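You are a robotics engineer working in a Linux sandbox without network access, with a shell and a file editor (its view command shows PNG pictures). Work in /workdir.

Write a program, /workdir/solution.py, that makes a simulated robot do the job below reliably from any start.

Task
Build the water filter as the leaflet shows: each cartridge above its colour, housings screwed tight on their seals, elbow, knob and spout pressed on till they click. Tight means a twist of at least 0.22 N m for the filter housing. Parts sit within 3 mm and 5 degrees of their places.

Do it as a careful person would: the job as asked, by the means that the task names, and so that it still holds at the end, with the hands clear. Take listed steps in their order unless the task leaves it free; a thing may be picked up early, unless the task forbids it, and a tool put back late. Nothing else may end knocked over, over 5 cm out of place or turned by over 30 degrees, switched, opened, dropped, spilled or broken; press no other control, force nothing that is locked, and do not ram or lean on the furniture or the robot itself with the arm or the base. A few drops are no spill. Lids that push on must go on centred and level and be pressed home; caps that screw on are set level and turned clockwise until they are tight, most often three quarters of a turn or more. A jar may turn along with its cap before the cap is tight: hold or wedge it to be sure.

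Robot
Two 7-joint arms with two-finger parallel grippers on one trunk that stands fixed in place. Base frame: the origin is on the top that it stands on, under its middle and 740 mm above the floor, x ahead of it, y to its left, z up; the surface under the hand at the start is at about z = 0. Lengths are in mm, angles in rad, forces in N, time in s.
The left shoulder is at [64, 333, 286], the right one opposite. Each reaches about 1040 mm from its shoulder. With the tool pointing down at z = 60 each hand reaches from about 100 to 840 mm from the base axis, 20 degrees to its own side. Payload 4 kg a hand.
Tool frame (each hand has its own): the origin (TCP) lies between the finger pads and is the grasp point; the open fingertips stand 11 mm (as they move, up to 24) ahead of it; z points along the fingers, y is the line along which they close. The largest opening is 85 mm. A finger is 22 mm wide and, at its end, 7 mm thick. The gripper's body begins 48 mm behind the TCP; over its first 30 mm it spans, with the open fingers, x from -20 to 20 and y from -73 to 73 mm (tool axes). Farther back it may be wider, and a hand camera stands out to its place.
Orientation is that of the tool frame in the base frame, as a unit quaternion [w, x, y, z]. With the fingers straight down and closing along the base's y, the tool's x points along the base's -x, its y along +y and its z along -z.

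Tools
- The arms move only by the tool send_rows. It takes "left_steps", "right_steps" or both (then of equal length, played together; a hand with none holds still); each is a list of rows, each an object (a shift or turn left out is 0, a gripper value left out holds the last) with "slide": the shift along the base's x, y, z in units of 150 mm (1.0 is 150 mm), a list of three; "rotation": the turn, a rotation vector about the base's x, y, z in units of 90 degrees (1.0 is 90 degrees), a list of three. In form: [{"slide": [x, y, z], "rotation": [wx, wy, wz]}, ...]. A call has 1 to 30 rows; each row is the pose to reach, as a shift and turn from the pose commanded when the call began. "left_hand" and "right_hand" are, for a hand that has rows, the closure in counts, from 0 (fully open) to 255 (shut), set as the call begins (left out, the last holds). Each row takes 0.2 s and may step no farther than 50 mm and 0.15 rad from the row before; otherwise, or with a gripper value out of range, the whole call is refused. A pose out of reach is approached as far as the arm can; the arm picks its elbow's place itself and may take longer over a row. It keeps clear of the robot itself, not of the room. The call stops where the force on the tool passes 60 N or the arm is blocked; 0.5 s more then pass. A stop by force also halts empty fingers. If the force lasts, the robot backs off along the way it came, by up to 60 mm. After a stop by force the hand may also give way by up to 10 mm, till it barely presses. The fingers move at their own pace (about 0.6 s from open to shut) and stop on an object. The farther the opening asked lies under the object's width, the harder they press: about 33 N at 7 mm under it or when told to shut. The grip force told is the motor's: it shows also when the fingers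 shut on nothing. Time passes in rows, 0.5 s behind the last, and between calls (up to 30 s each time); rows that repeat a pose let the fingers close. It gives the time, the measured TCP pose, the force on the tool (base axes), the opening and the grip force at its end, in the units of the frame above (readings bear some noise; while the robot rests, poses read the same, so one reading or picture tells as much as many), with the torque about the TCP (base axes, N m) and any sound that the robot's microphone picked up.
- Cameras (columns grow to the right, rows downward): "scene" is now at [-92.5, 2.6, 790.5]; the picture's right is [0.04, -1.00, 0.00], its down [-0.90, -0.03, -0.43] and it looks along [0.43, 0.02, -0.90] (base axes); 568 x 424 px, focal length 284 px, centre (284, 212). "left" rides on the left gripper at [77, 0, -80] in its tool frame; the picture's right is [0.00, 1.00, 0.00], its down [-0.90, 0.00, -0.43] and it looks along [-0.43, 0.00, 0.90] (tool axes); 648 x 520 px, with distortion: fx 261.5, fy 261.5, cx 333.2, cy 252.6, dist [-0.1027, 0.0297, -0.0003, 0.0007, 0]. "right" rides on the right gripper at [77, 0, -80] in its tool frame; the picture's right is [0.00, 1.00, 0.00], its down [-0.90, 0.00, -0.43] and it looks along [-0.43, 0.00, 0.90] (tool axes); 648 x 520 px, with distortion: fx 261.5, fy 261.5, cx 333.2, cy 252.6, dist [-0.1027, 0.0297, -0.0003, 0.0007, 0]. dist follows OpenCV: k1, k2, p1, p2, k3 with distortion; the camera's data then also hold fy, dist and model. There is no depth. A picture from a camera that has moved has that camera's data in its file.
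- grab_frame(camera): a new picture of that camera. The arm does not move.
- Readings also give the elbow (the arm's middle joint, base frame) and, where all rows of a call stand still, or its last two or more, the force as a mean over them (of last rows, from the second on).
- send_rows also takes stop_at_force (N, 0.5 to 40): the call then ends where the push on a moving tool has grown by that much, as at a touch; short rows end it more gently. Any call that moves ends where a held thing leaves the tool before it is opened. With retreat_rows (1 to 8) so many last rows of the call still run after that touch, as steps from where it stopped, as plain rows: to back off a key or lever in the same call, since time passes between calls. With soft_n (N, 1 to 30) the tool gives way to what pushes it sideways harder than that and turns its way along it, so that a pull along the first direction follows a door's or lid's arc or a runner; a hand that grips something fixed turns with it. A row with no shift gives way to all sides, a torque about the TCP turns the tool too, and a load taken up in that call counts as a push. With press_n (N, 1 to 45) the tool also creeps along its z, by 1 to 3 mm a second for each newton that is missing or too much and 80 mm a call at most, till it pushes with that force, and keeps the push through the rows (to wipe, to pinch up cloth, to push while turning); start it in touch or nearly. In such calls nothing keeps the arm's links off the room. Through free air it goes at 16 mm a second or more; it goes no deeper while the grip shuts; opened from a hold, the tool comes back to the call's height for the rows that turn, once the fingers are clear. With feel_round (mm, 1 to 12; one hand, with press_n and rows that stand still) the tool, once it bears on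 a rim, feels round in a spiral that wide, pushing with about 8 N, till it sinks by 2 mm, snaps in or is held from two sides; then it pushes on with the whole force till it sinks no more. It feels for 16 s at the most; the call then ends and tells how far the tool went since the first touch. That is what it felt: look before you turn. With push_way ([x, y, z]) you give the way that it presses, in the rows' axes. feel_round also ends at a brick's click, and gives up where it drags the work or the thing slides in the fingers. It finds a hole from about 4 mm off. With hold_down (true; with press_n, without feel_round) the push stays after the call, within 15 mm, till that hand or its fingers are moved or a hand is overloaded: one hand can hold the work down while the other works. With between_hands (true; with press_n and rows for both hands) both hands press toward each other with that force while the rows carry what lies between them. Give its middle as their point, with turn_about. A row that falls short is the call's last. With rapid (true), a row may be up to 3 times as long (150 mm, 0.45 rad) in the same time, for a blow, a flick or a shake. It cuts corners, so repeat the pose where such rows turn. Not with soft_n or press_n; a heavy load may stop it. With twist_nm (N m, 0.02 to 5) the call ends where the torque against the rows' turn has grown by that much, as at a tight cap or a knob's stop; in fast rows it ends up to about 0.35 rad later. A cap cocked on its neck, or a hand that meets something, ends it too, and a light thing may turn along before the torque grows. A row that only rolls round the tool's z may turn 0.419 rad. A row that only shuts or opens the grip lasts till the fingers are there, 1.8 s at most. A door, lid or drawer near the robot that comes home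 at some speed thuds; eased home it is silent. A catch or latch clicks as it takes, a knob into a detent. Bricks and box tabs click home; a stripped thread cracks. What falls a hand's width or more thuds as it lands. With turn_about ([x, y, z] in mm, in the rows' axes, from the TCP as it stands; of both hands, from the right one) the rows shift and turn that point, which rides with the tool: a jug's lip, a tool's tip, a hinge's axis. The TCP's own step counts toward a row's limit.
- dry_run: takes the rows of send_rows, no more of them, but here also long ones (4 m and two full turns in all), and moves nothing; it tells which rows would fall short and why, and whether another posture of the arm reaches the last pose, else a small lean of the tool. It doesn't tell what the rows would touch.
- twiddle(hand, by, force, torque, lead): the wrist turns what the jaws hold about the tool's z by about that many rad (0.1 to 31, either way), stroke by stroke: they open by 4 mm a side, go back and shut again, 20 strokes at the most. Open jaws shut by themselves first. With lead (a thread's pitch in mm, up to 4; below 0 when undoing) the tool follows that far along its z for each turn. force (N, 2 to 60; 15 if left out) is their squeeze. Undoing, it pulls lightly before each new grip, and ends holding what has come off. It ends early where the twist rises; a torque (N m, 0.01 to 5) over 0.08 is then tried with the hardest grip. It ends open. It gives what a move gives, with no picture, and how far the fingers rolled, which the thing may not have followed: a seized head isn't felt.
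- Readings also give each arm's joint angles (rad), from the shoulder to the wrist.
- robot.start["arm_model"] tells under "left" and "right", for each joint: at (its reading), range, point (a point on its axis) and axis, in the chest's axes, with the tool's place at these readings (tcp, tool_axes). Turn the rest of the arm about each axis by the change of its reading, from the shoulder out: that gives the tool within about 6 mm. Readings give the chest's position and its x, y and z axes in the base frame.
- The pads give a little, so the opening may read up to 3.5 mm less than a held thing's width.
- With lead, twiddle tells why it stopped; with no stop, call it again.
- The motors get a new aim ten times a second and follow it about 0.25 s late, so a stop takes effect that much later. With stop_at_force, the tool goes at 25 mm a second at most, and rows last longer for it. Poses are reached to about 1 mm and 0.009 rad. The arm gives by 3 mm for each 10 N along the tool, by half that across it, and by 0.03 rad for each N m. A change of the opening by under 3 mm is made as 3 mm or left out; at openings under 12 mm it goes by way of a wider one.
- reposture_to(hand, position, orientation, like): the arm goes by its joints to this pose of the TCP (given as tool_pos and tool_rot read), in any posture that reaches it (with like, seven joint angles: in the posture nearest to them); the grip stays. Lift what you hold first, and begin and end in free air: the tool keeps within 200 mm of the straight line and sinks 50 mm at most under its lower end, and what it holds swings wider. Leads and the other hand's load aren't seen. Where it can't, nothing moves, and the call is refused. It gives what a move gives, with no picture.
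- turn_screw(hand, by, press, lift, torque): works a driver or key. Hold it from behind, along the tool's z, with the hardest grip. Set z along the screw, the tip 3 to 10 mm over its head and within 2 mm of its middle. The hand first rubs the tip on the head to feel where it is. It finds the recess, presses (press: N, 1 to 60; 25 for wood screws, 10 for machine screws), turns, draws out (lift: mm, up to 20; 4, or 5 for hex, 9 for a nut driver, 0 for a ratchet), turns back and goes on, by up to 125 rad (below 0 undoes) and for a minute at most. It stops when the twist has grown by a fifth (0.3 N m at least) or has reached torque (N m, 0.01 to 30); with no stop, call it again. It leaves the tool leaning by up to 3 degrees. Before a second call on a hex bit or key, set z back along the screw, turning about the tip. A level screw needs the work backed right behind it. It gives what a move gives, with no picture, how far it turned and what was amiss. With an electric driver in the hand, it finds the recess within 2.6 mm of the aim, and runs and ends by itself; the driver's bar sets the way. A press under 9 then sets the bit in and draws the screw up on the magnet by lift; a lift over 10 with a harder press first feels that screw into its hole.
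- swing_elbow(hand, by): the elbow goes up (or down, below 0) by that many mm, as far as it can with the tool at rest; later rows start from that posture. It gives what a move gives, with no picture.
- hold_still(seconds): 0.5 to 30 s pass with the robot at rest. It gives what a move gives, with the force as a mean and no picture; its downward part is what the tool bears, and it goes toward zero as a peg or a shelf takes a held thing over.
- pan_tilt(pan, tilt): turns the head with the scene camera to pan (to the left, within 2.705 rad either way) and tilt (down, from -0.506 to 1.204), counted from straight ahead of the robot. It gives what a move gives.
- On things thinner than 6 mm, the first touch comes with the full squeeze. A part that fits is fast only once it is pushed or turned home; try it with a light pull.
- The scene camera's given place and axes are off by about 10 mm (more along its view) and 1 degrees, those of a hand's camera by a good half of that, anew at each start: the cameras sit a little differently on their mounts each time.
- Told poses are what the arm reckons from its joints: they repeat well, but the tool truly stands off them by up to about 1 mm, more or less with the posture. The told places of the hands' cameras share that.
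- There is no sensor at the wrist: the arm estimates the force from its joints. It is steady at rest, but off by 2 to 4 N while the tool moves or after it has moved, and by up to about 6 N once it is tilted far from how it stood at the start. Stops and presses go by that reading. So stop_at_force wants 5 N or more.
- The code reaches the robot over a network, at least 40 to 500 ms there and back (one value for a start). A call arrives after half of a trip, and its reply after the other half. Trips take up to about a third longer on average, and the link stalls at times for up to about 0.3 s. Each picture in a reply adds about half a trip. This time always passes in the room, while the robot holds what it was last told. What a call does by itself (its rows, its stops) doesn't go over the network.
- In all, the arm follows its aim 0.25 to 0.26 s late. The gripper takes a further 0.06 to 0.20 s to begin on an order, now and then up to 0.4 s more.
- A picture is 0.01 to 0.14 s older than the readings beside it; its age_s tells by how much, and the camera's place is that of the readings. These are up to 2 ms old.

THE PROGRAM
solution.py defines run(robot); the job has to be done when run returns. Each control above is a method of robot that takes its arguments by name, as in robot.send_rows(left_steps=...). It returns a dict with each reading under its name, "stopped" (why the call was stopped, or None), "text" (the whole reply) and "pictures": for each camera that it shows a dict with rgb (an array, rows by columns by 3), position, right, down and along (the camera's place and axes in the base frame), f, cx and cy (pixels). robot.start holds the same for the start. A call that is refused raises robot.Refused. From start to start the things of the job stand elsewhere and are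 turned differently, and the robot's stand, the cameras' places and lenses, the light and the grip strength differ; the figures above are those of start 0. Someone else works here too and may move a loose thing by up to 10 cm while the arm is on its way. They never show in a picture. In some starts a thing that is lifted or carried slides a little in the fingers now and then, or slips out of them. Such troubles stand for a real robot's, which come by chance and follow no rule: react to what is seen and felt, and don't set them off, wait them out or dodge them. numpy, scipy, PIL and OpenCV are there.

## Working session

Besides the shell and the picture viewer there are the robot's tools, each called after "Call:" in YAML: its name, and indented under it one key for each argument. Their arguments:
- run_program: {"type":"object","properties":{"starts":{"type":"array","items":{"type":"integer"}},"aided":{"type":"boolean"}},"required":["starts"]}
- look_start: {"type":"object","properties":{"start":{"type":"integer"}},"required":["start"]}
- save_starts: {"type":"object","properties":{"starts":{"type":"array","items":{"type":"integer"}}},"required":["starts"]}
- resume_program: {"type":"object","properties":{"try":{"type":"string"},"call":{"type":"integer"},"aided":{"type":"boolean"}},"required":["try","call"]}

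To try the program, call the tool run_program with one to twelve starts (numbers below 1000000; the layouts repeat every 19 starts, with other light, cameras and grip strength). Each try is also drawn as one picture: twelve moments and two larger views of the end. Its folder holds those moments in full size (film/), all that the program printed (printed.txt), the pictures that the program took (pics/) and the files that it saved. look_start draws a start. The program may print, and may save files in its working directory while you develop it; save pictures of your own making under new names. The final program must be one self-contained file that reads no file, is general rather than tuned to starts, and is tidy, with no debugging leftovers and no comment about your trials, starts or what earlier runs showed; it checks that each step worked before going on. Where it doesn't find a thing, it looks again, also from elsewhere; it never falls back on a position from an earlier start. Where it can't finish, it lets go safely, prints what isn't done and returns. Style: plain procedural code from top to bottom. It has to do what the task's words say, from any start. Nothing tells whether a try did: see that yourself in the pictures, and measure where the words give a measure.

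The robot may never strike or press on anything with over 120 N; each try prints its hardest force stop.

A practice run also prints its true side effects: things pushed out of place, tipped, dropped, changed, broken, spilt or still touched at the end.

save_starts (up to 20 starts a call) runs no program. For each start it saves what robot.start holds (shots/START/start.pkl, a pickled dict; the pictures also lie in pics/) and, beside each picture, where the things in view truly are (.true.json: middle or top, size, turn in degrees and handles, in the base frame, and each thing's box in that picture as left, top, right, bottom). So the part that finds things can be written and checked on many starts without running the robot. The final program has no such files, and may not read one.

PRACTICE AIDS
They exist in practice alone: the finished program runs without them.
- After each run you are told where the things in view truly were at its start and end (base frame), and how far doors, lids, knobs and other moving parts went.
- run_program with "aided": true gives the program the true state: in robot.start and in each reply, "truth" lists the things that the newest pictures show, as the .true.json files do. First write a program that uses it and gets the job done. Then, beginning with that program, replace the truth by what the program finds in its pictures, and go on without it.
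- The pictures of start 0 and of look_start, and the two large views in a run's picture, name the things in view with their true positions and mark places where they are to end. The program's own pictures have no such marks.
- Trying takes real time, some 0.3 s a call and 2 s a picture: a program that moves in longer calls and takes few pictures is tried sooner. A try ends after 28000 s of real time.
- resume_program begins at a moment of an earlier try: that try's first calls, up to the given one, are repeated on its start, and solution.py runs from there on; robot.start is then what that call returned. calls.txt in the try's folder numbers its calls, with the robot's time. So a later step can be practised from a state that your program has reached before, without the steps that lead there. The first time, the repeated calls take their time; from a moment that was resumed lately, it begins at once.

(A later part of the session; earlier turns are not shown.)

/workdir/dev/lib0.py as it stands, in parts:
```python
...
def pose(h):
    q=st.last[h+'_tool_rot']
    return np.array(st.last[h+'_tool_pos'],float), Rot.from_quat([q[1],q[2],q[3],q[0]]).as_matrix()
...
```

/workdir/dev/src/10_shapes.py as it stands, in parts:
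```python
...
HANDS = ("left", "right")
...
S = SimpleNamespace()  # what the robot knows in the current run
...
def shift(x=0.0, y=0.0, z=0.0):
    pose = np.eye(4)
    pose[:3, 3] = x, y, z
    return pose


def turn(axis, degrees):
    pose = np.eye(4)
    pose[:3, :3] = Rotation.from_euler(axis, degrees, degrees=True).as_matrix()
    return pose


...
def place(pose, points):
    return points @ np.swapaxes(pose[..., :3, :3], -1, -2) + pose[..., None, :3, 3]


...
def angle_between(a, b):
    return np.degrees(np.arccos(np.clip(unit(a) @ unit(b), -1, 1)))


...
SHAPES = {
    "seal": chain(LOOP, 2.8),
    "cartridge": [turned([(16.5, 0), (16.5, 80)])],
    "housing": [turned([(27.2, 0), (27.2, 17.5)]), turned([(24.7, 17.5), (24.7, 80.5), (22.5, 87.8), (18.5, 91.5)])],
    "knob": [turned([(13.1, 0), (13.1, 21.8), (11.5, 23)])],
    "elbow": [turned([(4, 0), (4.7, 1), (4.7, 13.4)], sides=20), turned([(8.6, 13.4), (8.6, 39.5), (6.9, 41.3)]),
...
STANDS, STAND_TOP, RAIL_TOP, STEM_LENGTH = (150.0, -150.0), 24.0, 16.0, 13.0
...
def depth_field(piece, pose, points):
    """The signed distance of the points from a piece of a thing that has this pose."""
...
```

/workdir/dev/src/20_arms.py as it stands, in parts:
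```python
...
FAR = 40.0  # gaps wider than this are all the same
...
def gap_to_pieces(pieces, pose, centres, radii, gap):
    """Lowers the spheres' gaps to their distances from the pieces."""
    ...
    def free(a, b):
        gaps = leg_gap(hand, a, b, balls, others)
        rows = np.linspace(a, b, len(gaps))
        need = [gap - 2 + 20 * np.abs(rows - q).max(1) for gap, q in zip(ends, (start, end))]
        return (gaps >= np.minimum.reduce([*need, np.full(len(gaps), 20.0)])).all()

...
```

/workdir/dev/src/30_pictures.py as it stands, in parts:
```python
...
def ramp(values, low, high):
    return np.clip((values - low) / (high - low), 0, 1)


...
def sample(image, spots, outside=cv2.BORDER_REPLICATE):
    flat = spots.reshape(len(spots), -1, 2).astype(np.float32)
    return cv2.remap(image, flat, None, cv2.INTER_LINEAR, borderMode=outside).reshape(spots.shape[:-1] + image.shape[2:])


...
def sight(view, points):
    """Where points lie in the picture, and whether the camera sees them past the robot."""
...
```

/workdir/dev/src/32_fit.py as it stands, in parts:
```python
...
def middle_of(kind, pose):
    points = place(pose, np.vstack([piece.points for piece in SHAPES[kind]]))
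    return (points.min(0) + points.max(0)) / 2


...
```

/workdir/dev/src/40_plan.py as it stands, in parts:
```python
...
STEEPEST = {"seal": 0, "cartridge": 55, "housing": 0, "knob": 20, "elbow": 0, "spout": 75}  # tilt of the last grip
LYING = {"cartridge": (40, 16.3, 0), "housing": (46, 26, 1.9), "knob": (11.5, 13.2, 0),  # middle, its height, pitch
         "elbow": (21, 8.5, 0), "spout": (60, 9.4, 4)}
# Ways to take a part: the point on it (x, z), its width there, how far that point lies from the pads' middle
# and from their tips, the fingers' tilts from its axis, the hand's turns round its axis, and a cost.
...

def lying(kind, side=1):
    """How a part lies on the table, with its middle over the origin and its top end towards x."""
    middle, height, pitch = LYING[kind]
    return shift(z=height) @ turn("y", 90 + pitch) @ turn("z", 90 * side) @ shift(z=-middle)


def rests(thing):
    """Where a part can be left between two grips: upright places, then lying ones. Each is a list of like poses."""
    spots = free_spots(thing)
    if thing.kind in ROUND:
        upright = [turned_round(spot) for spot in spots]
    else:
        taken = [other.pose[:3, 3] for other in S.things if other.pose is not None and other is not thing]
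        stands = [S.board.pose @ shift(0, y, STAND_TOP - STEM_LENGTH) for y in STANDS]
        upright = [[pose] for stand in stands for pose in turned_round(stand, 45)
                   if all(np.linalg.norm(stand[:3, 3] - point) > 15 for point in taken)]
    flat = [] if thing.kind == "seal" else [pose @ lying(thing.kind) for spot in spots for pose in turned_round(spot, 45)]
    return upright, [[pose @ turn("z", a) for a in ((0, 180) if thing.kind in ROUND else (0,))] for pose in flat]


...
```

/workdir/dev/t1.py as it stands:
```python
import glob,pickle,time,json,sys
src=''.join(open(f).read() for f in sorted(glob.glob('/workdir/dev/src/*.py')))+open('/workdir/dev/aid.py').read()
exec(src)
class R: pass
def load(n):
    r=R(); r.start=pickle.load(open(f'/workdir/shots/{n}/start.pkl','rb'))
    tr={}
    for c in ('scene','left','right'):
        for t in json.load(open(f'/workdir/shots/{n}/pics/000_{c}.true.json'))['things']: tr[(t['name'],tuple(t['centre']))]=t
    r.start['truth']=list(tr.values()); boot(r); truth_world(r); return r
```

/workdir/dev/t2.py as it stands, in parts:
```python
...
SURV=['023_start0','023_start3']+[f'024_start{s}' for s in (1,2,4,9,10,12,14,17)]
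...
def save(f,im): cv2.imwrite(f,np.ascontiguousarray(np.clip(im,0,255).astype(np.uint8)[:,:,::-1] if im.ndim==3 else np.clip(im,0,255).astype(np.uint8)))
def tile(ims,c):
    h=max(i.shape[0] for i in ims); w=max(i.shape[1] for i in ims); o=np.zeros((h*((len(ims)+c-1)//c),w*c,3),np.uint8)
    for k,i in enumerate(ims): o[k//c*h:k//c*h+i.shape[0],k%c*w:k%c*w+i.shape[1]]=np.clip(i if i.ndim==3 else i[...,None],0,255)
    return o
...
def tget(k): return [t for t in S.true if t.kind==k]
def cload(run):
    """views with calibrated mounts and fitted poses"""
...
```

View /tmp/o.png

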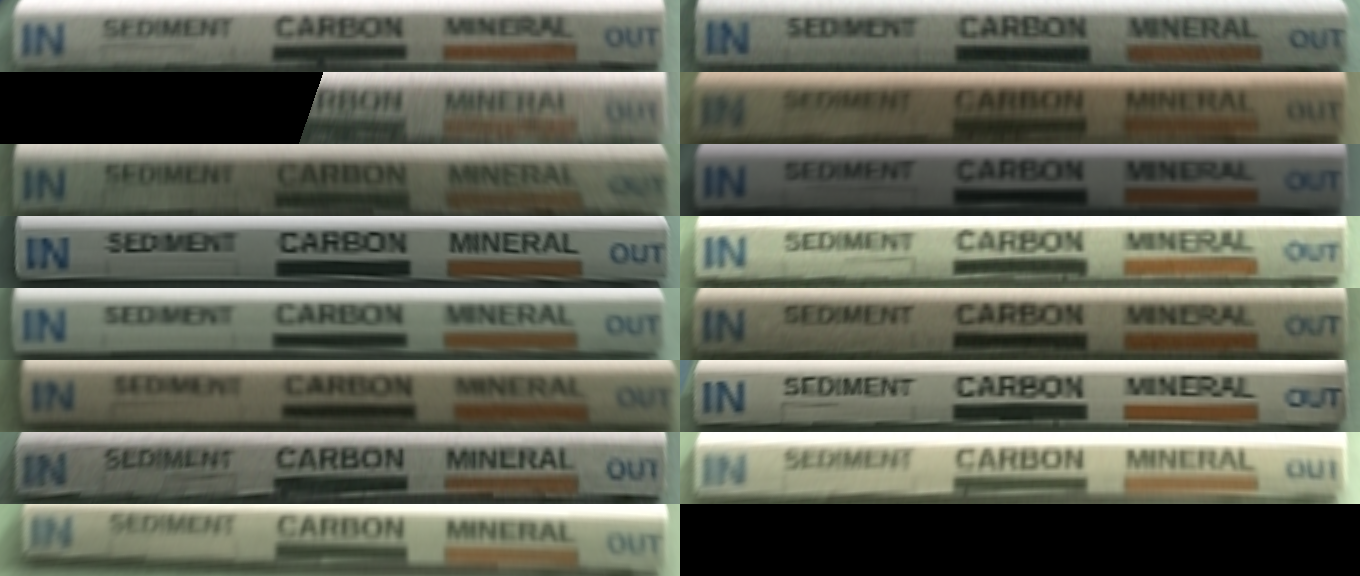

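```bash
cd /workdir; cat > dev/src/34_find.py <<'E'
# ---------------------------------------------------------------- finding things

PAINTS = ("pale blue", "blue", "red", "orange", "white", "black", "grey")
LEVELS = (3, 9, 18, 27, 44, 60, 77)  # heights at which the views are laid over each other
CELL = 2.0
LYING = {"cartridge": (40, 16.5, 0), "housing": (46, 26.3, 1.7), "knob": (11.5, 13.2, 0),  # middle, its height, pitch
         "elbow": (21, 8.8, 0), "spout": (60, 9.6, 4.2)}


def lying(kind, side=1):
    """How a part lies on the table, with its middle over the origin and its top end towards x."""
    middle, height, pitch = LYING[kind]
    return shift(z=height) @ turn("y", 90 + pitch) @ turn("z", 90 * side) @ shift(z=-middle)


def resting_poses(kind):
    """The ways in which a thing may rest, each with the turns about the vertical that look different."""
    all_round = range(0, 360, 10)
    if kind in ("base", "board"):
        return [(np.eye(4), range(-45, 46, 3))]
    if kind == "seal":
        return [(shift(z=z), [0]) for z in (0, RAIL_TOP)]
    if kind in ("elbow", "spout"):
        return [(lying(kind, side), range(0, 360, 6)) for side in (1, -1)]
    return [(np.eye(4), [0]), (lying(kind), all_round)]


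def paint_maps(view):
    """For each pixel, how surely it shows something other than the mat, and how well it matches each paint."""
    light, red, blue = np.moveaxis(view.colour, 2, 0)
    solid = np.maximum(ramp(np.hypot(red, blue), 0.05, 0.13), ramp(-light, 0.9, 1.2))
    bluish, deep = ramp(blue - red, 0.15, 0.28), ramp(blue - red, 0.42, 0.65)
    warm, pink = ramp(red - blue, 0.3, 0.45), ramp(blue, -0.12, -0.03) * ramp(red, 0.35, 0.45)
    grey = ramp(red + blue, 0.08, 0.2) * (1 - bluish) * (1 - warm)
    return np.dstack([solid, bluish * (1 - deep), deep, warm * pink, warm * (1 - pink), grey * ramp(light, -0.45, -0.2),
                      grey * ramp(-light, 0.3, 0.6), grey * ramp(light, -0.8, -0.5)])


def lay_over(views, low, high, cell, levels):
    """Adds up the views' paint maps on level grids, the nearer views counting more. Gives the sums and the weights."""
    x, y = np.meshgrid(np.arange(low[0], high[0], cell), np.arange(low[1], high[1], cell), indexing="ij")
    sums = np.zeros((len(levels), *x.shape, 1 + len(PAINTS)), np.float32)
    weights = np.zeros(sums.shape[:-1], np.float32)
    for view in views:
        maps = paint_maps(view)
        for k, z in enumerate(levels):
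            points = np.dstack([x, y, np.full(x.shape, z)]).astype(np.float32)
            spots, seen = sight(view, points)
            weight = seen * np.minimum(400 ** 2 / np.square(points - eye(view)[:3, 3].astype(np.float32)).sum(-1), 1.5)
            sums[k] += sample(maps, spots) * weight[..., None]
            weights[k] += weight
    return sums, weights


def paint_slices(views, low, high):
    """For each paint, level and cell, how well the views agree that something of that paint is there."""
    sums, weights = lay_over(views, low, high, CELL, LEVELS)
    means = sums / (weights[..., None] + 0.01)
    solid = ramp(means[..., 0], 0.45, 0.9)
    return SimpleNamespace(low=np.array(low), paints={paint: solid * ramp(means[..., k], 0.1, 0.7) for k, paint in enumerate(PAINTS, 1)})


def stencils(thing, rest):
    """Pairs of paint and level with a filter that likes that paint inside the thing and not round it."""
    corners = place(rest, np.vstack([piece.points for piece in SHAPES[thing.kind]]))
    count = int(np.linalg.norm(corners[:, :2], axis=1).max() / CELL) + 8
    steps = np.arange(-count, count + 1) * CELL
    points = np.stack(np.meshgrid(LEVELS, steps, steps, indexing="ij"), -1)[..., [1, 2, 0]]
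    depths = np.array([depth_field(piece, rest, points) for piece in SHAPES[thing.kind]])
    paints = np.resize(thing.paints, len(depths))
    filters = []
    for paint in thing.paints:
        depth = depths[paints == paint].min(0)
        inside = depth < 0.5
        inside &= (inside.sum((1, 2)) >= 0.3 * inside.sum((1, 2)).max())[:, None, None]
        around = (depth > 4) & (depth < 12) & inside.any((1, 2))[:, None, None]
        weights = (inside / inside.sum() - 0.8 * around / around.sum()) / len(thing.paints)
        filters += [(paint, k, weights[k].astype(np.float32)) for k in np.flatnonzero(inside.any((1, 2)))]
    return filters


def guesses(slices, thing, count=3):
    """The poses at which a thing best matches the slices, apart from each other, with their scores."""
    found = []
    for rest, turns in resting_poses(thing.kind):
        filters, scores = stencils(thing, rest), []
        for angle in turns:
            size = len(filters[0][2])
            spin = cv2.getRotationMatrix2D((size // 2, size // 2), angle, 1)
            scores.append(sum(cv2.filter2D(slices.paints[paint][k], -1, cv2.warpAffine(weights, spin, (size, size)),
                                           borderType=cv2.BORDER_CONSTANT) for paint, k, weights in filters))
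        best, score = np.argmax(scores, 0), np.max(scores, 0)
        for _ in range(count):
            i, j = np.unravel_index(np.argmax(score), score.shape)
            found.append((score[i, j], shift(*(slices.low + CELL * np.array([i, j]))) @ turn("z", turns[best[i, j]]) @ rest))
            score[max(i - 10, 0):i + 11, max(j - 10, 0):j + 11] = 0
    return sorted(found, key=lambda pair: -pair[0])


E
python - <<'E'
p='/workdir/dev/src/40_plan.py'; s=open(p).read()
a=s.index('LYING = {'); b=s.index('# Ways to take a part'); s=s[:a]+s[b:]
a=s.index('def lying('); b=s.index('def rests('); s=s[:a]+s[b:]
open(p,'w').write(s)
E
cat >> dev/t2.py <<'E'
PNT={'filter base':('white',),'seal board':('orange',),'housing seal':('black',),'sediment cartridge':('white',),'carbon cartridge':('black',),'mineral cartridge':('orange',),'filter housing':('blue','pale blue'),'valve knob':('red',),'inlet elbow':('blue',),'swivel spout':('grey',)}
def perr(kind,a,b):
    d=np.linalg.norm(middle_of(kind,a)-middle_of(kind,b)); ang=angle_between(a[:3,2],b[:3,2])
    if kind in('elbow','spout','base','board'): ang=max(ang,angle_between(a[:3,0],b[:3,0]))
    return d,ang
E
cat > /tmp/a.py <<'E'
exec(open('/workdir/dev/t2.py').read())
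for run in SURV[int(sys.argv[1])::2]:
    V=cload(run); V=[v for v in V[3:] if v.camera in HANDS]; by=S.base.pose[1,3]
    t0=time.time(); sl=paint_slices(V,(-80,by-480),(620,by+460)); t1=time.time()
    if run==SURV[0] or run==SURV[9]: save(f'/tmp/sl{sys.argv[1]}.png',tile([255*sl.paints[p][k][::-1,::-1] for p,k in (('pale blue',3),('blue',1),('red',2),('orange',6),('white',6),('black',2),('grey',1),('white',3),('black',6))],3))
    out=[]
    for n in PNT:
        T=[t for t in S.true if t.name==n]; T[0].paints=PNT[n]
        g=guesses(sl,T[0],len(T)+1); s=n.split()[0][:4]+n.split()[1][:2]+':'
        for sc,p in g[:len(T)+1]:
            e=min(perr(T[0].kind,p,t.pose) for t in T); s+=f' {sc:.2f}'+(f'({e[0]:.0f},{e[1]:.0f})' if e[0]<25 else 'X')
        out.append(s)
    print(run,round(t1-t0,1),round(time.time()-t1,1),' | '.join(out),flush=True)
E
python /tmp/a.py 0 > /tmp/0.txt & python /tmp/a.py 1 > /tmp/1.txt; wait; cat /tmp/0.txt /tmp/1.txt
```

```text
023_start0 5.2 101.1 filtba: 0.95(3,0) 0.82(22,0) | sealbo: 0.92(1,1) 0.80(21,1) | housse: 0.90(1,0) 0.89(1,0) 0.87(0,0) 0.42(17,0) | sedica: 0.84(1,0) 0.80X | carbca: 0.88(1,0) 0.43X | mineca: 0.85(1,0) 0.57(25,90) | filtho: 0.79(2,0) 0.78(1,4) 0.75(2,2) 0.45X | valvkn: 0.95(1,0) 0.93(2,90) | inleel: 0.92(1,2) 0.87(4,94) | swivsp: 0.65(2,3) 0.57X
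024_start1 4.6 98.2 filtba: 0.94(3,0) 0.81(22,0) | sealbo: 0.88(0,1) 0.76(22,1) | housse: 0.84(1,0) 0.81(1,0) 0.80(1,0) 0.48(17,0) | sedica: 0.78(1,0) 0.73X | carbca: 0.82(1,0) 0.56X | mineca: 0.89(2,0) 0.58X | filtho: 0.83(1,3) 0.83(2,3) 0.68(6,6) 0.51X | valvkn: 0.89(5,0) 0.88(5,90) | inleel: 0.95(2,5) 0.88(5,93) | swivsp: 0.77(1,2) 0.57X
024_start4 5.6 98.1 filtba: 0.93(4,0) 0.81(22,0) | sealbo: 0.85(0,0) 0.78(22,0) | housse: 0.86(1,0) 0.85(1,0) 0.84(1,0) 0.40(16,0) | sedica: 0.88(2,0) 0.80X | carbca: 0.86(1,0) 0.47X | mineca: 0.88(1,0) 0.54X | filtho: 0.77(4,5) 0.77(3,2) 0.71(2,3) 0.41X | valvkn: 0.90(3,0) 0.88(3,90) | inleel: 0.94(1,2) 0.88(3,90) | swivsp: 0.59(8,145) 0.58X
024_start10 5.1 100.2 filtba: 0.96(2,0) 0.83(22,0) | sealbo: 0.92(0,0) 0.80(22,0) | housse: 0.85(1,0) 0.84(1,0) 0.82(0,0) 0.41(16,0) | sedica: 0.90(0,0) 0.82X | carbca: 0.83(4,0) 0.40(24,90) | mineca: 0.86(1,0) 0.56X | filtho: 0.80(1,1) 0.76(2,4) 0.72(5,0) 0.41(24,176) | valvkn: 0.97(2,0) 0.93(3,90) | inleel: 0.93(2,5) 0.88(3,95) | swivsp: 0.72(2,3) 0.56(6,141)
024_start14 6.2 93.1 filtba: 0.95(4,0) 0.83(24,0) | sealbo: 0.90(1,1) 0.80(22,1) | housse: 0.85(1,0) 0.85(0,0) 0.83(1,0) 0.52(16,0) | sedica: 0.78X 0.78X | carbca: 0.80(1,0) 0.37X | mineca: 0.82(1,0) 0.56X | filtho: 0.87(2,1) 0.85(1,1) 0.79(4,0) 0.52X | valvkn: 0.82(1,0) 0.78(2,90) | inleel: 0.93(0,3) 0.87(5,93) | swivsp: 0.71(3,3) 0.54(3,142)
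023_start3 5.2 102.3 filtba: 0.96(3,0) 0.83(22,0) | sealbo: 0.93(0,0) 0.81(22,0) | housse: 0.90(0,0) 0.88(1,0) 0.86(1,0) 0.50(16,0) | sedica: 0.77(2,0) 0.77X | carbca: 0.90(0,0) 0.39X | mineca: 0.83(1,0) 0.56X | filtho: 0.83(1,1) 0.81(3,2) 0.79(3,5) 0.46X | valvkn: 0.99(1,0) 0.95(2,90) | inleel: 0.93(2,5) 0.88(5,100) | swivsp: 0.74(2,1) 0.54X
024_start2 4.6 96.6 filtba: 0.94(3,0) 0.81(22,0) | sealbo: 0.88(1,1) 0.76(23,1) | housse: 0.88(1,0) 0.88(1,0) 0.86(1,0) 0.42(16,0) | sedica: 0.89(1,0) 0.80X | carbca: 0.85(1,0) 0.50X | mineca: 0.85(1,0) 0.54X | filtho: 0.78(2,4) 0.76(2,3) 0.69(6,4) 0.44X | valvkn: 0.97(1,0) 0.94(2,90) | inleel: 0.95(1,4) 0.87(4,93) | swivsp: 0.67(1,2) 0.57X
024_start9 5.9 104.0 filtba: 0.94(3,0) 0.82(22,0) | sealbo: 0.92(1,1) 0.80(21,1) | housse: 0.81(1,0) 0.81(0,0) 0.80(1,0) 0.37(17,0) | sedica: 0.88(0,0) 0.81X | carbca: 0.86(1,0) 0.41X | mineca: 0.85(1,0) 0.55X | filtho: 0.83(1,3) 0.81(1,5) 0.76(2,1) 0.43X | valvkn: 0.91(3,0) 0.90(3,90) | inleel: 0.95(2,2) 0.88(4,96) | swivsp: 0.77(1,1) 0.55X
024_start12 6.3 95.5 filtba: 0.95(3,0) 0.83(22,0) | sealbo: 0.91(1,1) 0.79(22,1) | housse: 0.88(1,0) 0.86(1,0) 0.82(1,0) 0.50(16,0) | sedica: 0.85(1,0) 0.80X | carbca: 0.89(2,0) 0.39X | mineca: 0.85(2,0) 0.55X | filtho: 0.86(2,0) 0.81(2,4) 0.79(2,3) 0.46X | valvkn: 0.98(0,0) 0.95(2,90) | inleel: 0.94(2,5) 0.88(3,91) | swivsp: 0.63(2,2) 0.56X
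024_start17 4.6 98.4 filtba: 0.93(4,0) 0.81(24,0) | sealbo: 0.93(2,0) 0.81(23,0) | housse: 0.86(0,0) 0.84(1,0) 0.82(1,0) 0.39(17,0) | sedica: 0.78X 0.77X | carbca: 0.81(1,0) 0.45X | mineca: 0.82(1,0) 0.58X | filtho: 0.80(3,0) 0.79(1,2) 0.77(1,3) 0.47(24,91) | valvkn: 0.93(2,0) 0.90(3,90) | inleel: 0.94(1,5) 0.89(6,95) | swivsp: 0.69(6,67) 0.54X
```

```bash
cd /workdir; ls shots | tr '\n' ' '; cat > /tmp/a.py <<'E'
import json,glob
for n in range(19):
    T={}
    for f in glob.glob(f'/workdir/shots/{n}/pics/*.true.json'):
        for t in json.load(open(f))['things']: T[(t['name'],tuple(t['centre']))]=t
    b=[t['centre'] for t in T.values() if t['name']=='filter base']
    print(n,b,[(t['name'][:3],[round(x) for x in t['centre']],t['yaw'],t['tilt'],t['foot_top_z']) for t in T.values() if t['name'] in('swivel spout','inlet elbow')],[ (t['name'][:8],t['tilt'],t['foot_top_z']) for t in T.values() if t['name']=='filter housing' and t['foot_top_z'][0]>1 or t['name'] in('sediment cartridge','carbon cartridge','mineral cartridge','valve knob') and t['tilt']>1])
E
python /tmp/a.py
```

```text
0 1 10 11 12 13 14 15 16 17 18 19 2 20 21 22 23 24 25 26 27 28 29 3 30 31 32 33 34 35 36 37 38 4 5 6 7 8 9 0 [[365.0, 10.0, 25.0]] [('inl', [169, -48, 8], 158.0, 90, [-2.0, 19.0]), ('swi', [452, -253, 9], -77.0, 94, [-8.0, 26.0])] []
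1 [[265.0, 10.0, 25.0]] [('inl', [214, 365, 8], 141.0, 90, [-2.0, 19.0]), ('swi', [353, 50, 9], -89.0, 94, [-8.0, 26.0])] []
2 [[365.0, 60.0, 25.0]] [('inl', [136, 153, 8], 165.0, 90, [-2.0, 19.0]), ('swi', [138, -25, 9], 48.0, 94, [-8.0, 26.0])] []
3 [] [('inl', [448, 347, 8], 104.0, 90, [-2.0, 19.0]), ('swi', [224, 79, 9], 47.0, 94, [-8.0, 26.0])] []
4 [[365.0, 60.0, 25.0]] [('inl', [313, 413, 8], 31.0, 90, [-2.0, 19.0]), ('swi', [206, -134, 12], -94.0, 89, [-1.0, 25.0])] []
5 [[365.0, 60.0, 25.0]] [('inl', [461, 290, 8], -116.0, 90, [-2.0, 19.0]), ('swi', [481, 4, 9], -120.0, 94, [-8.0, 26.0])] []
6 [[365.0, 110.0, 25.0]] [('inl', [465, 442, 8], -85.0, 90, [-2.0, 19.0]), ('swi', [466, -116, 9], -140.0, 94, [-8.0, 26.0])] []
7 [[365.0, 60.0, 25.0]] [('inl', [248, 192, 9], 52.0, 71, [-12.0, 29.0]), ('swi', [160, 70, 9], 17.0, 94, [-8.0, 26.0])] []
8 [[365.0, 60.0, 25.0]] [('inl', [341, 294, 8], -56.0, 90, [-2.0, 19.0]), ('swi', [276, -237, 9], -166.0, 94, [-8.0, 26.0])] []
9 [[365.0, 60.0, 25.0]] [('inl', [265, 433, 8], 150.0, 90, [-2.0, 19.0]), ('swi', [112, -147, 9], 48.0, 94, [-8.0, 26.0])] []
10 [[315.0, 210.0, 25.0]] [('inl', [217, 592, 8], 94.0, 90, [-2.0, 19.0]), ('swi', [306, -25, 9], -142.0, 94, [-8.0, 26.0])] []
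11 [[365.0, 110.0, 25.0]] [('inl', [144, 17, 8], 135.0, 90, [-2.0, 19.0]), ('swi', [299, -188, 9], 98.0, 94, [-8.0, 26.0])] []
12 [[365.0, 260.0, 25.0]] [('inl', [473, 514, 8], 41.0, 90, [-2.0, 19.0]), ('swi', [448, 43, 9], 21.0, 94, [-8.0, 26.0])] []
13 [[315.0, 110.0, 25.0]] [('inl', [334, 494, 8], 110.0, 90, [-2.0, 19.0]), ('swi', [383, 29, 9], 77.0, 94, [-8.0, 26.0])] []
14 [[365.0, 260.0, 25.0]] [('inl', [161, 253, 8], 153.0, 90, [-2.0, 19.0]), ('swi', [140, 98, 9], 75.0, 94, [-8.0, 26.0])] []
15 [[365.0, 60.0, 25.0]] [('inl', [208, 370, 8], 78.0, 90, [-2.0, 19.0]), ('swi', [173, -18, 9], -135.0, 94, [-8.0, 26.0])] []
16 [] [('inl', [461, 424, 8], 178.0, 90, [-2.0, 19.0]), ('swi', [367, 28, 9], -35.0, 94, [-8.0, 26.0])] []
17 [[365.0, 260.0, 25.0]] [('inl', [476, 275, 8], 86.0, 90, [-2.0, 19.0]), ('swi', [230, 119, 12], -48.0, 96, [-11.0, 35.0])] []
18 [[315.0, 10.0, 25.0]] [('inl', [110, 165, 8], -88.0, 90, [-2.0, 19.0]), ('swi', [16, -134, 9], -28.0, 94, [-8.0, 26.0])] []
```

```bash
cd /workdir; python - <<'E'
p='/workdir/dev/src/34_find.py'; s=open(p).read()
a=s.index('def paint_slices'); s=s[:a]+'''def paint_slices(views, low, high):
    """For each level, cell and paint, how well the views agree that something of that paint is there."""
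    sums, weights = lay_over(views, low, high, CELL, LEVELS)
    means = sums / (weights[..., None] + 0.01)
    paints = ramp(means[..., :1], 0.45, 0.9) * ramp(means[..., 1:], 0.1, 0.7)
    slices = SimpleNamespace(low=np.array(low), paints=paints, free=np.ones(weights.shape, bool))
    slices.free &= ~wide_regions(means[0, ..., 0] > 0.6, CELL)
    return slices


def wide_regions(mask, cell):
    """The parts of a mask that are wider than any part: leaflets, walls and what lies beyond the mat."""
    size = int(110 / cell) | 1
    closed = cv2.morphologyEx(mask.astype(np.uint8), cv2.MORPH_CLOSE, np.ones((3, 3), np.uint8))
    return cv2.morphologyEx(closed, cv2.MORPH_OPEN, cv2.getStructuringElement(cv2.MORPH_ELLIPSE, (size, size))) > 0


def claim(slices, thing):
    """Marks the cells that a thing fills, so that no other thing is sought there."""
    k, i, j = np.nonzero(slices.free & (slices.paints.max(-1) > 0.05))
    points = np.c_[slices.low + CELL * np.c_[i, j], np.take(LEVELS, k)]
    gap = np.full(len(points), FAR)
    gap_to_pieces(SHAPES[thing.kind], thing.pose, points, np.zeros(len(points)), gap)
    slices.free[k, i, j] = gap > 1.5


def stencils(thing, rest):
    """For each paint of a thing, some points (x, y, level) inside what has that paint, the deepest first, and round it."""
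    corners = place(rest, np.vstack([piece.points for piece in SHAPES[thing.kind]]))
    x, y = (np.arange(low - 12, high + 12, 1.5) for low, high in zip(corners.min(0)[:2], corners.max(0)[:2]))
    cells = np.stack(np.meshgrid(x, y, np.arange(len(LEVELS))), -1).reshape(-1, 3)
    levels = cells[:, 2].astype(int)
    depths = np.array([depth_field(piece, rest, np.c_[cells[:, :2], np.take(LEVELS, levels)]) for piece in SHAPES[thing.kind]])
    found = []
    for paint in thing.paints:
        depth = depths[np.resize(thing.paints, len(depths)) == paint].min(0)
        areas = np.bincount(levels, depth < 0.5)
        useful = areas[levels] >= 0.3 * areas.max()
        inside, around = (S.dice.permutation(np.flatnonzero(useful & test))[:150] for test in (depth < 0.5, (depth > 4) & (depth < 12)))
        found.append((PAINTS.index(paint), cells[inside[np.argsort(depth[inside])]], cells[around]))
    return found


def guesses(slices, thing, count=3):
    """The poses at which a thing best matches the slices, with their scores."""
    found, shape = [], np.array(slices.free.shape[1:])
    for rest, turns in resting_poses(thing.kind):
        parts = stencils(thing, rest)
        anchor = parts[0][1][0]
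        maps = {paint: (slices.paints[..., paint] * slices.free, slices.paints[..., paint]) for paint, _, _ in parts}
        starts = np.argwhere(maps[parts[0][0]][0][int(anchor[2])] > 0.25)
        starts = S.dice.permutation(starts)[:1500]
        if not len(starts):
            continue
        poses = [turn("z", angle) @ shift(*-anchor[:2]) for angle in turns]
        scores = np.zeros((len(poses), len(starts)))
        for score, pose in zip(scores, poses):
            for paint, *stencil in parts:
                for image, points, weight in zip(maps[paint], stencil, (1, -0.8)):
                    i, j = (np.clip(starts[:, None] + np.rint(place(pose, points)[:, :2] / CELL).astype(int), 0, shape - 1)).T
                    score += image[points[:, 2, None].astype(int), i, j].mean(0) * weight / len(parts)
        for _ in range(count):
            a, b = np.unravel_index(np.argmax(scores), scores.shape)
            found.append((scores[a, b], shift(*(slices.low + CELL * starts[b])) @ poses[a] @ rest))
            scores[:, np.linalg.norm(starts - starts[b], axis=1) < 25 / CELL] = -1
    return sorted(found, key=lambda pair: -pair[0])


def best_views(views, point, count):
    """The nearest views that see this point."""
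    seeing = [view for view in views if sight(view, point[None])[1][0]]
    return sorted(seeing, key=lambda view: np.linalg.norm(eye(view)[:3, 3] - point))[:count]


def play_of(thing, pose, slack):
    """How freely a resting thing may be fitted: it slides and turns, and a lying one may also rest askew."""
    askew = abs(pose[2, 2]) < 0.7 and thing.kind in ("elbow", "spout")
    return [slack, slack, 0.3, *[1.5] * 2, 4 * slack] if askew else [slack, slack, 0.01, 0.01, 0.01, 4 * slack]


def identify(thing, views, slices):
    """Looks for a thing in the views, and tells whether it was found."""
    options = guesses(slices, thing)
    rated = []
    for score, pose in options[:5]:
        if score > max(0.4, options[0][0] - 0.15):
            near = best_views(views, middle_of(thing.kind, pose), 5)
            pose, share = fit(near, thing, pose, play_of(thing, pose, 4))
            rated.append((score + share, score, share, pose))
    S.dev = rated
    total, _, share, pose = max(rated, key=lambda entry: entry[0], default=(0, 0, 0, None))
    if total > 1.0:
        thing.pose = pose
        claim(slices, thing)
    return total > 1.0


'''
s=s.replace('''        return [(lying(kind, side), range(0, 360, 6)) for side in (1, -1)]
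''','''        props = [np.eye(4), shift(z=3) @ turn("y", -5), shift(z=1) @ turn("x", 10), shift(z=1) @ turn("x", -10)]
        return [(prop @ lying(kind, side), range(0, 360, 6)) for side in (1, -1) for prop in props[:4 if kind == "spout" else 1]]
''')
open(p,'w').write(s)
E
cat > /tmp/a.py <<'E'
exec(open('/workdir/dev/t2.py').read())
for run in SURV[int(sys.argv[1])::2]:
    V=cload(run); V=[v for v in V[3:] if v.camera in HANDS]; by=S.base.pose[1,3]
    t0=time.time(); sl=paint_slices(V,(-80,by-480),(620,by+460)); t1=time.time()
    out=[]; S.things=[]
    for n in ['filter base','seal board','filter housing','mineral cartridge','carbon cartridge','sediment cartridge','valve knob','inlet elbow','housing seal','swivel spout']:
        T=[t for t in S.true if t.name==n]; s=n.split()[0][:4]+n.split()[1][:2]+':'
        for _ in T:
            t=SimpleNamespace(kind=T[0].kind,name=n,pose=None,paints=PNT[n]); S.things.append(t); ok=identify(t,V,sl); R_=sorted(S.dev,key=lambda e:-e[0])
            for e_ in R_[:2 if len(T)==1 else 1]:
                e=min(perr(t.kind,e_[3],u.pose) for u in T); s+=f' {e_[1]:.2f}+{e_[2]:.2f}'+(f'({e[0]:.0f},{e[1]:.0f})' if e[0]<25 else 'X')
            if not ok: s+=' FAIL'
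        out.append(s)
    print(run,round(t1-t0,1),round(time.time()-t1,1),' | '.join(out[5:8]+out[9:] if run!=SURV[0] else out),flush=True)
E
export OMP_NUM_THREADS=1 OPENBLAS_NUM_THREADS=1; python /tmp/a.py 0 > /tmp/0.txt & python /tmp/a.py 1 > /tmp/1.txt; wait; cat /tmp/0.txt /tmp/1.txt
```

```text
023_start0 7.3 45.8 filtba: 0.90+0.79(0,0) 0.78+0.34X | sealbo: 0.93+0.81(0,0) 0.78+0.47X | filtho: 0.75+0.95(1,0) 0.79+0.94(1,1) 0.77+0.96(1,0) | mineca: 0.77+0.98(0,0) 0.65+0.21X | carbca: 0.83+0.96(0,0) | sedica: 0.76+0.85(1,0) | valvkn: 0.96+0.90(0,0) 0.96+0.62(2,90) | inleel: 0.91+0.95(0,0) 0.88+0.44(5,93) | housse: 0.82+0.96(0,0) 0.81+0.93(0,0) 0.86+0.89(0,0) | swivsp: 0.81+0.27X 0.80+0.17X
024_start1 6.1 31.2 sedica: 0.68+0.90(0,0) | valvkn: 0.88+0.99(0,0) 0.89+0.63(2,90) | inleel: 0.98+0.94(1,3) 0.89+0.42(5,91) | swivsp: 0.76+0.29X 0.84+0.16X
024_start4 5.0 39.7 sedica: 0.76+0.84(0,0) | valvkn: 0.91+0.96(0,0) 0.90+0.64(2,90) | inleel: 0.97+0.90(0,1) 0.89+0.48(6,91) | swivsp: 0.79+0.21X 0.82+0.12X FAIL
024_start10 6.2 48.0 sedica: 0.87+0.93(0,0) | valvkn: 0.97+1.00(0,0) 0.93+0.61(2,90) | inleel: 0.94+0.90(0,1) 0.91+0.52(7,90) | swivsp: 0.75+0.21X 0.74+0.08X FAIL
024_start14 5.4 46.1 sedica: 0.74+0.89(0,0) 0.61+0.39X | valvkn: 0.81+0.90(0,0) 0.80+0.57(2,90) | inleel: 0.95+0.91(0,1) 0.89+0.45(5,92) | swivsp: 0.78+0.18X 0.78+0.18X FAIL
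023_start3 5.9 43.9 sedica: 0.73+0.90(0,0) | valvkn: 0.98+1.00(0,0) 0.95+0.65(2,90) | inleel: 0.94+0.90(0,2) 0.90+0.45(4,100) | swivsp: 0.77+0.17X 0.77+0.16X FAIL
024_start2 6.4 32.0 sedica: 0.78+0.88(0,0) | valvkn: 0.97+0.88(0,0) 0.96+0.64(2,90) | inleel: 0.94+0.94(1,2) 0.89+0.45(4,91) | swivsp: 0.76+0.27X 0.76+0.20X
024_start9 6.1 40.4 sedica: 0.85+0.90(0,0) | valvkn: 0.92+0.78(0,0) 0.92+0.64(2,90) | inleel: 0.95+0.93(0,2) 0.89+0.41(4,99) | swivsp: 0.79+0.75(0,1) 0.76+0.22X
024_start12 5.4 52.5 sedica: 0.67+0.89(0,0) 0.54+0.28X | valvkn: 0.99+0.95(0,0) 0.96+0.63(3,90) | inleel: 0.96+0.89(1,2) 0.90+0.48(4,94) | swivsp: 0.74+0.45X 0.76+0.24X
024_start17 4.2 39.8 sedica: 0.63+0.79(1,0) 0.51+0.40X | valvkn: 0.91+0.66(0,0) 0.90+0.52(2,90) | inleel: 0.94+0.80(1,0) 0.87+0.45(6,101) | swivsp: 0.82+0.22X 0.81+0.09X
```

```bash
cd /workdir; python - <<'E'
p='/workdir/dev/src/34_find.py'; s=open(p).read()
a=s.index('    if kind in ("elbow", "spout"):'); b=s.index('    return [(np.eye(4), [0]), (lying')
s=s[:a]+'''    if kind in ("elbow", "spout"):
        rests = [lying(kind, side) for side in (1, -1)]
        if kind == "spout":  # its hook may rest on something
            rests += [shift(z=3) @ turn("y", -4) @ turn("x", roll * side) @ lying(kind, side) for side in (1, -1) for roll in (0, 10)]
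        return [(rest, range(0, 360, 6)) for rest in rests]
'''+s[b:]
open(p,'w').write(s)
E
sed -e 's/for run in SURV\[int(sys.argv\[1\])::2\]/for run in SURV[4:5]/' /tmp/a.py > /tmp/b.py; python -m cProfile -s tottime /tmp/b.py | head -24 | cut -c1-260
```

```text
024_start4 6.3 39.5 sedica: 0.76+0.84(0,0) | valvkn: 0.91+0.96(0,0) 0.90+0.64(2,90) | inleel: 0.97+0.90(0,1) 0.89+0.48(6,91) | swivsp: 0.57+0.09X 0.60+0.00X FAIL
         2323818 function calls (2302229 primitive calls) in 47.697 seconds

   Ordered by: internal time

   ncalls  tottime  percall  cumtime  percall filename:lineno(function)
       14   18.184    1.299   26.160    1.869 <string>:941(guesses)
    95237    5.554    0.000    5.554    0.000 {method 'reduce' of 'numpy.ufunc' objects}
    17397    5.496    0.000    5.537    0.000 _methods.py:98(_clip)
      630    1.432    0.002    4.234    0.007 <string>:695(covered)
     5437    1.206    0.000    3.396    0.001 <string>:145(depth_field)
      786    1.139    0.001    1.200    0.002 <string>:572(ramp)
     5510    1.020    0.000    3.261    0.001 <string>:673(outline)
        1    1.005    1.005    5.036    5.036 <string>:882(lay_over)
     4298    0.742    0.000    1.064    0.000 <string>:619(pixels)
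    31303    0.740    0.000    0.740    0.000 {method 'astype' of 'numpy.ndarray' objects}
    18074    0.681    0.000    0.789    0.000 <string>:47(place)
      145    0.624    0.004    0.628    0.004 _shape_base_impl.py:676(dstack)
    57995    0.596    0.000    1.630    0.000 _linalg.py:2623(norm)
     8434    0.563    0.000    0.563    0.000 {Rodrigues}
     3136    0.559    0.000    0.559    0.000 {remap}
     1148    0.372    0.000    2.816    0.002 <string>:653(sight)
     2520    0.292    0.000    0.541    0.000 <string>:723(<genexpr>)
     1782    0.288    0.000    0.333    0.000 _index_tricks_impl.py:344(__getitem__)
```

```bash
cd /workdir; python - <<'E'
p='/workdir/dev/src/34_find.py'; s=open(p).read()
a=s.index('def guesses'); b=s.index('def best_views')
s=s[:a]+'''def guesses(slices, thing, count=3):
    """The poses at which a thing best matches the slices, with their scores."""
    _, rows, columns = slices.free.shape
    images = {paint: np.array([slices.paints[..., PAINTS.index(paint)]] * 2) for paint in thing.paints}
    for image in images.values():
        image[0] *= slices.free
    found = []
    for rest, turns in resting_poses(thing.kind):
        parts = stencils(thing, rest)
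        paint, (anchor, *_), _ = parts[0]
        starts = S.dice.permutation(np.argwhere(images[paint][0, int(anchor[2])] > 0.3))[:2500]
        poses = [turn("z", angle) @ shift(*-anchor[:2]) for angle in turns]
        scores = np.zeros((len(poses), len(starts)))
        for score, pose in zip(scores, poses):
            for paint, *stencil in parts:
                for image, points, weight in zip(images[paint], stencil, (1, -0.8)):
                    steps = np.rint(place(pose, points) / [CELL, CELL, 1]).astype(int) @ [columns, 1, rows * columns]
                    score += image.take((starts @ [columns, 1])[:, None] + steps, mode="clip").mean(1) * weight / len(parts)
        for _ in range(min(count, len(starts))):
            a, b = np.unravel_index(np.argmax(scores), scores.shape)
            found.append((scores[a, b], shift(*(slices.low + CELL * starts[b])) @ poses[a] @ rest))
            scores[:, np.linalg.norm(starts - starts[b], axis=1) < 25 / CELL] = -1
    return sorted(found, key=lambda pair: -pair[0])


'''+s[b:]
s=s.replace("found.append((PAINTS.index(paint), cells","found.append((paint, cells").replace("[:150] for test","[:100] for test")
open(p,'w').write(s)
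E
cat > /tmp/b.py <<'E'
exec(open('/workdir/dev/t2.py').read())
ims=[]
for run in ('024_start4','024_start17','024_start12'):
    V=cload(run); V=[v for v in V[3:] if v.camera in HANDS]; by=S.base.pose[1,3]; c=tget('spout')[0].pose; c=middle_of('spout',c)
    lv=(3,6,9,12,15,18)
    sums,w=lay_over(V,c[:2]-90,c[:2]+90,2,lv); m=sums/(w[...,None]+.01)
    for k in range(6): ims.append(cv2.resize(255*m[k,::-1,::-1,7],None,fx=3,fy=3,interpolation=0))
    for k in range(6): ims.append(cv2.resize(255*(ramp(m[k,...,0],.45,.9)*ramp(m[k,...,7],.1,.7))[::-1,::-1],None,fx=3,fy=3,interpolation=0))
save('/tmp/o.png',tile(ims,6))
E
python /tmp/b.py
```

```text
(no output)
```

View /tmp/o.png

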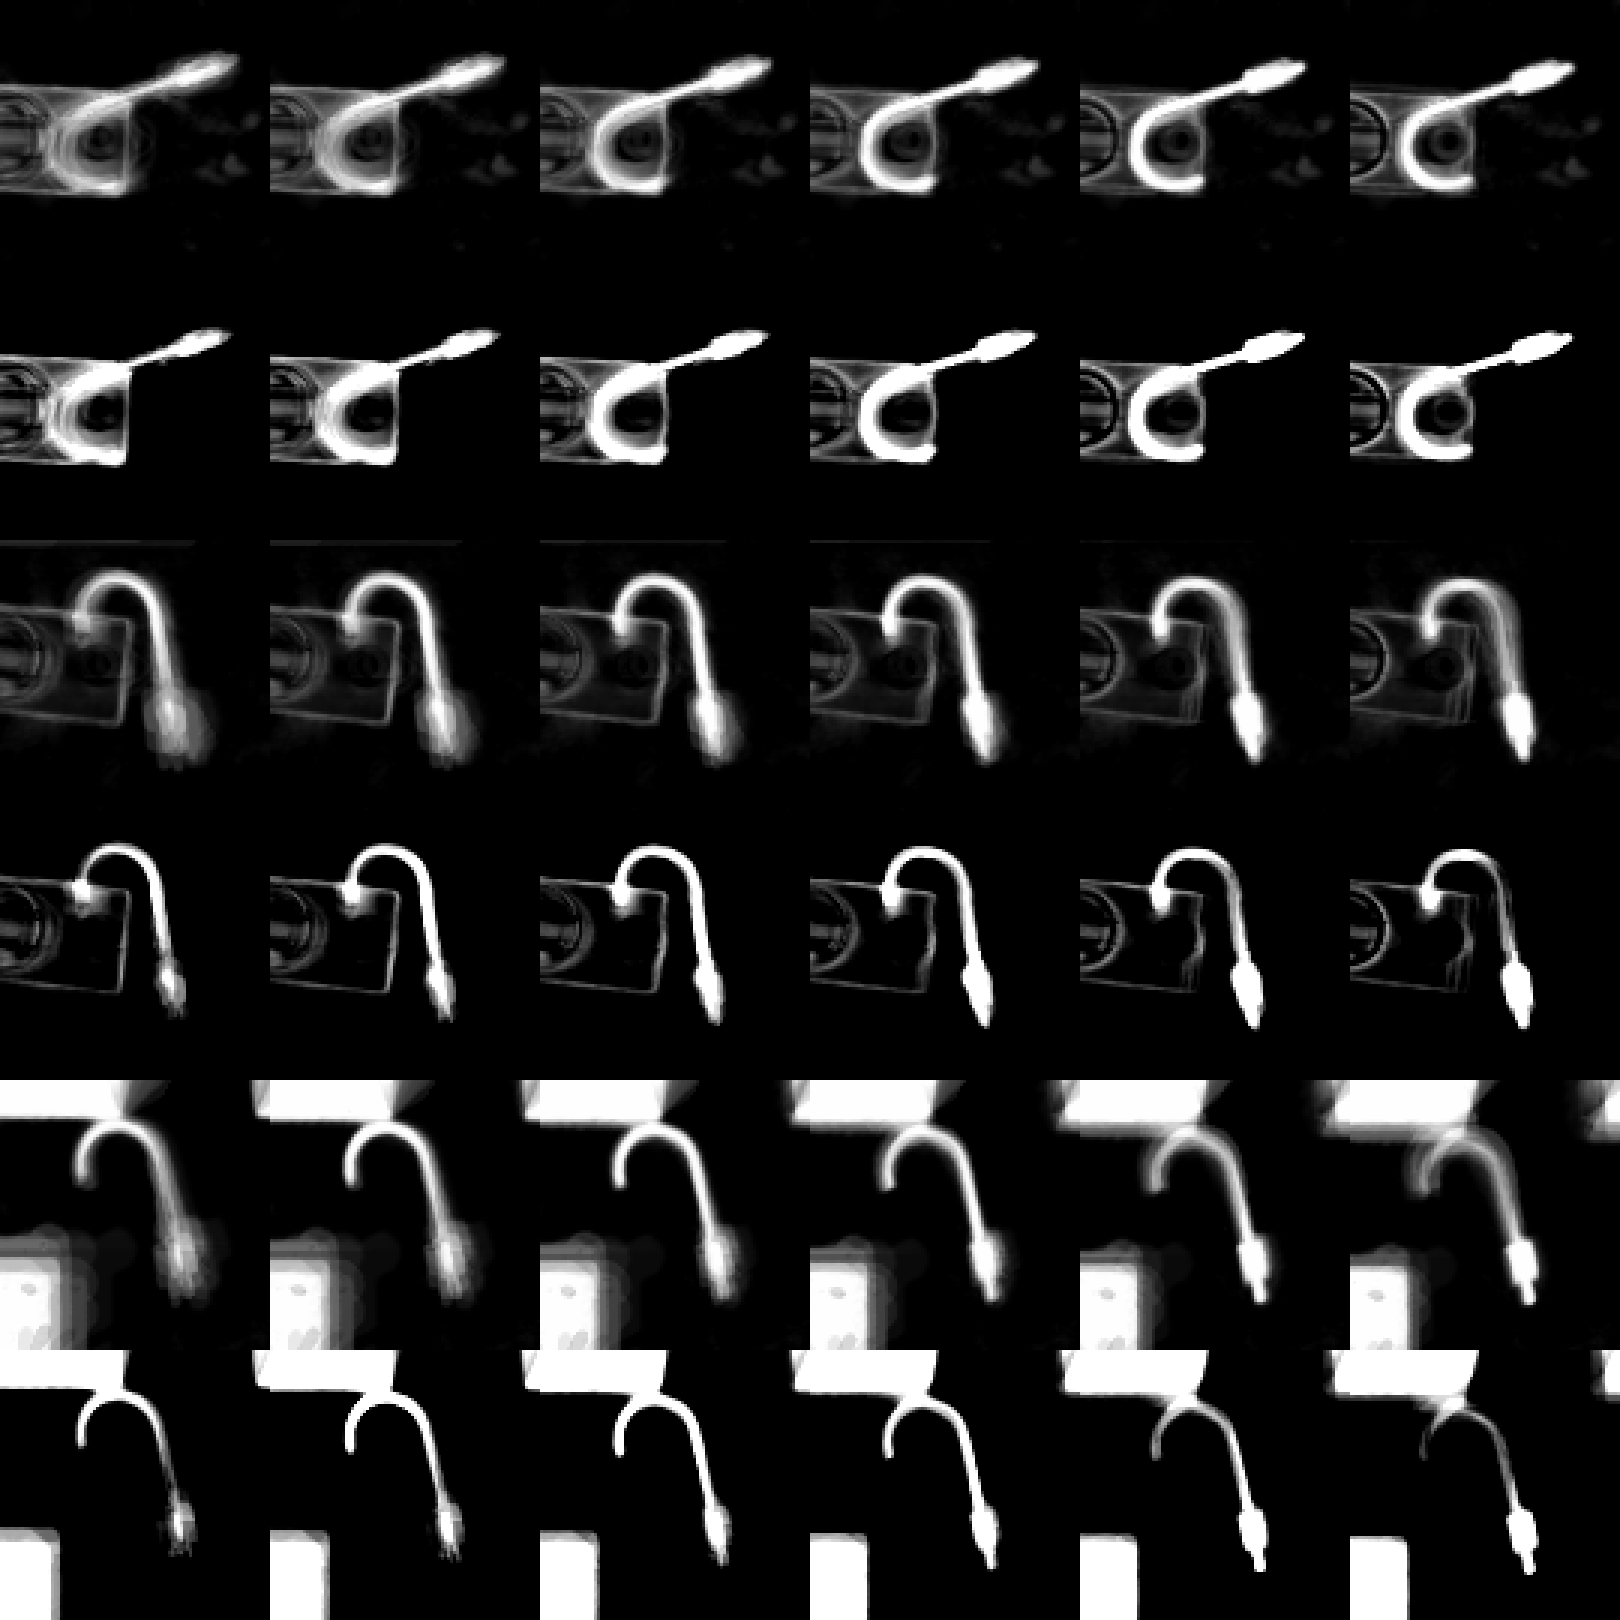

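```bash
cd /workdir; python - <<'E'
p='/workdir/dev/src/34_find.py'; s=open(p).read()
s=s.replace("LEVELS = (3, 9, 18, 27, 44, 60, 77)","LEVELS = (3, 8, 13, 19, 28, 44, 60, 77)")
s=s.replace('''        depth = depths[np.resize(thing.paints, len(depths)) == paint].min(0)
''','''        depth = depths[np.resize(thing.paints, len(depths)) == paint].min(0)
''')
s=s.replace('''    depths = np.array([depth_field(piece, rest, np.c_[cells[:, :2], np.take(LEVELS, levels)]) for piece in SHAPES[thing.kind]])
''','''    depths = np.array([depth_field(piece, rest, np.c_[cells[:, :2], np.take(LEVELS, levels)]) for piece in SHAPES[thing.kind]])
    if thing.kind == "spout":  # chrome shows only in a streak along its top
        depths = np.array([depth_field(piece, shift(z=2) @ rest, np.c_[cells[:, :2], np.take(LEVELS, levels)]) for piece in SHAPES[thing.kind]])
        depths[1] += 5 * (depths[1] < 0.5)
''')
open(p,'w').write(s)
E
sed -i "s/out\[5:8\]+out\[9:\] if run!=SURV\[0\] else out/out[5:6]+out[9:]+[o for o in out if 'FAIL' in o]/" /tmp/a.py
export OMP_NUM_THREADS=1 OPENBLAS_NUM_THREADS=1; python /tmp/a.py 0 > /tmp/0.txt & python /tmp/a.py 1 > /tmp/1.txt; wait; cat /tmp/0.txt /tmp/1.txt
```

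```text
023_start0 5.3 16.9 sedica: 0.78+0.83(1,0) 0.76+0.40X | swivsp: 0.70+0.66(3,2) 0.68+0.39X
024_start1 5.2 16.6 sedica: 0.75+0.90(0,0) 0.71+0.21X | swivsp: 0.83+0.72(2,1) 0.70+0.68(3,2)
024_start4 6.8 15.6 sedica: 0.83+0.82(0,0) | swivsp: 0.84+0.70(7,146) 0.71+0.68(7,145)
024_start10 6.8 16.1 sedica: 0.86+0.94(0,0) 0.76+0.26X | swivsp: 0.79+0.79(0,1) 0.73+0.80(1,1)
024_start14 6.3 18.3 sedica: 0.75+0.89(0,0) 0.75+0.20X | swivsp: 0.74+0.78(1,1) 0.66+0.72(3,0)
023_start3 5.6 16.2 sedica: 0.72+0.90(0,0) 0.75+0.28X | swivsp: 0.87+0.79(1,1) 0.85+0.72(1,2)
024_start2 5.7 17.1 sedica: 0.87+0.89(0,0) 0.72+0.31X | swivsp: 0.83+0.82(1,1) 0.84+0.80(2,0)
024_start9 7.1 22.2 sedica: 0.63+0.89(0,0) 0.72+0.23X | swivsp: 0.72+0.76(0,1) 0.70+0.66(1,2)
024_start12 6.4 16.4 sedica: 0.83+0.89(0,0) 0.71+0.23X | swivsp: 0.71+0.86(1,1) 0.68+0.77(1,13)
024_start17 5.7 17.0 sedica: 0.72+0.79(1,0) 0.75+0.21X | swivsp: 0.76+0.68(4,68) 0.80+0.58(4,69)
```

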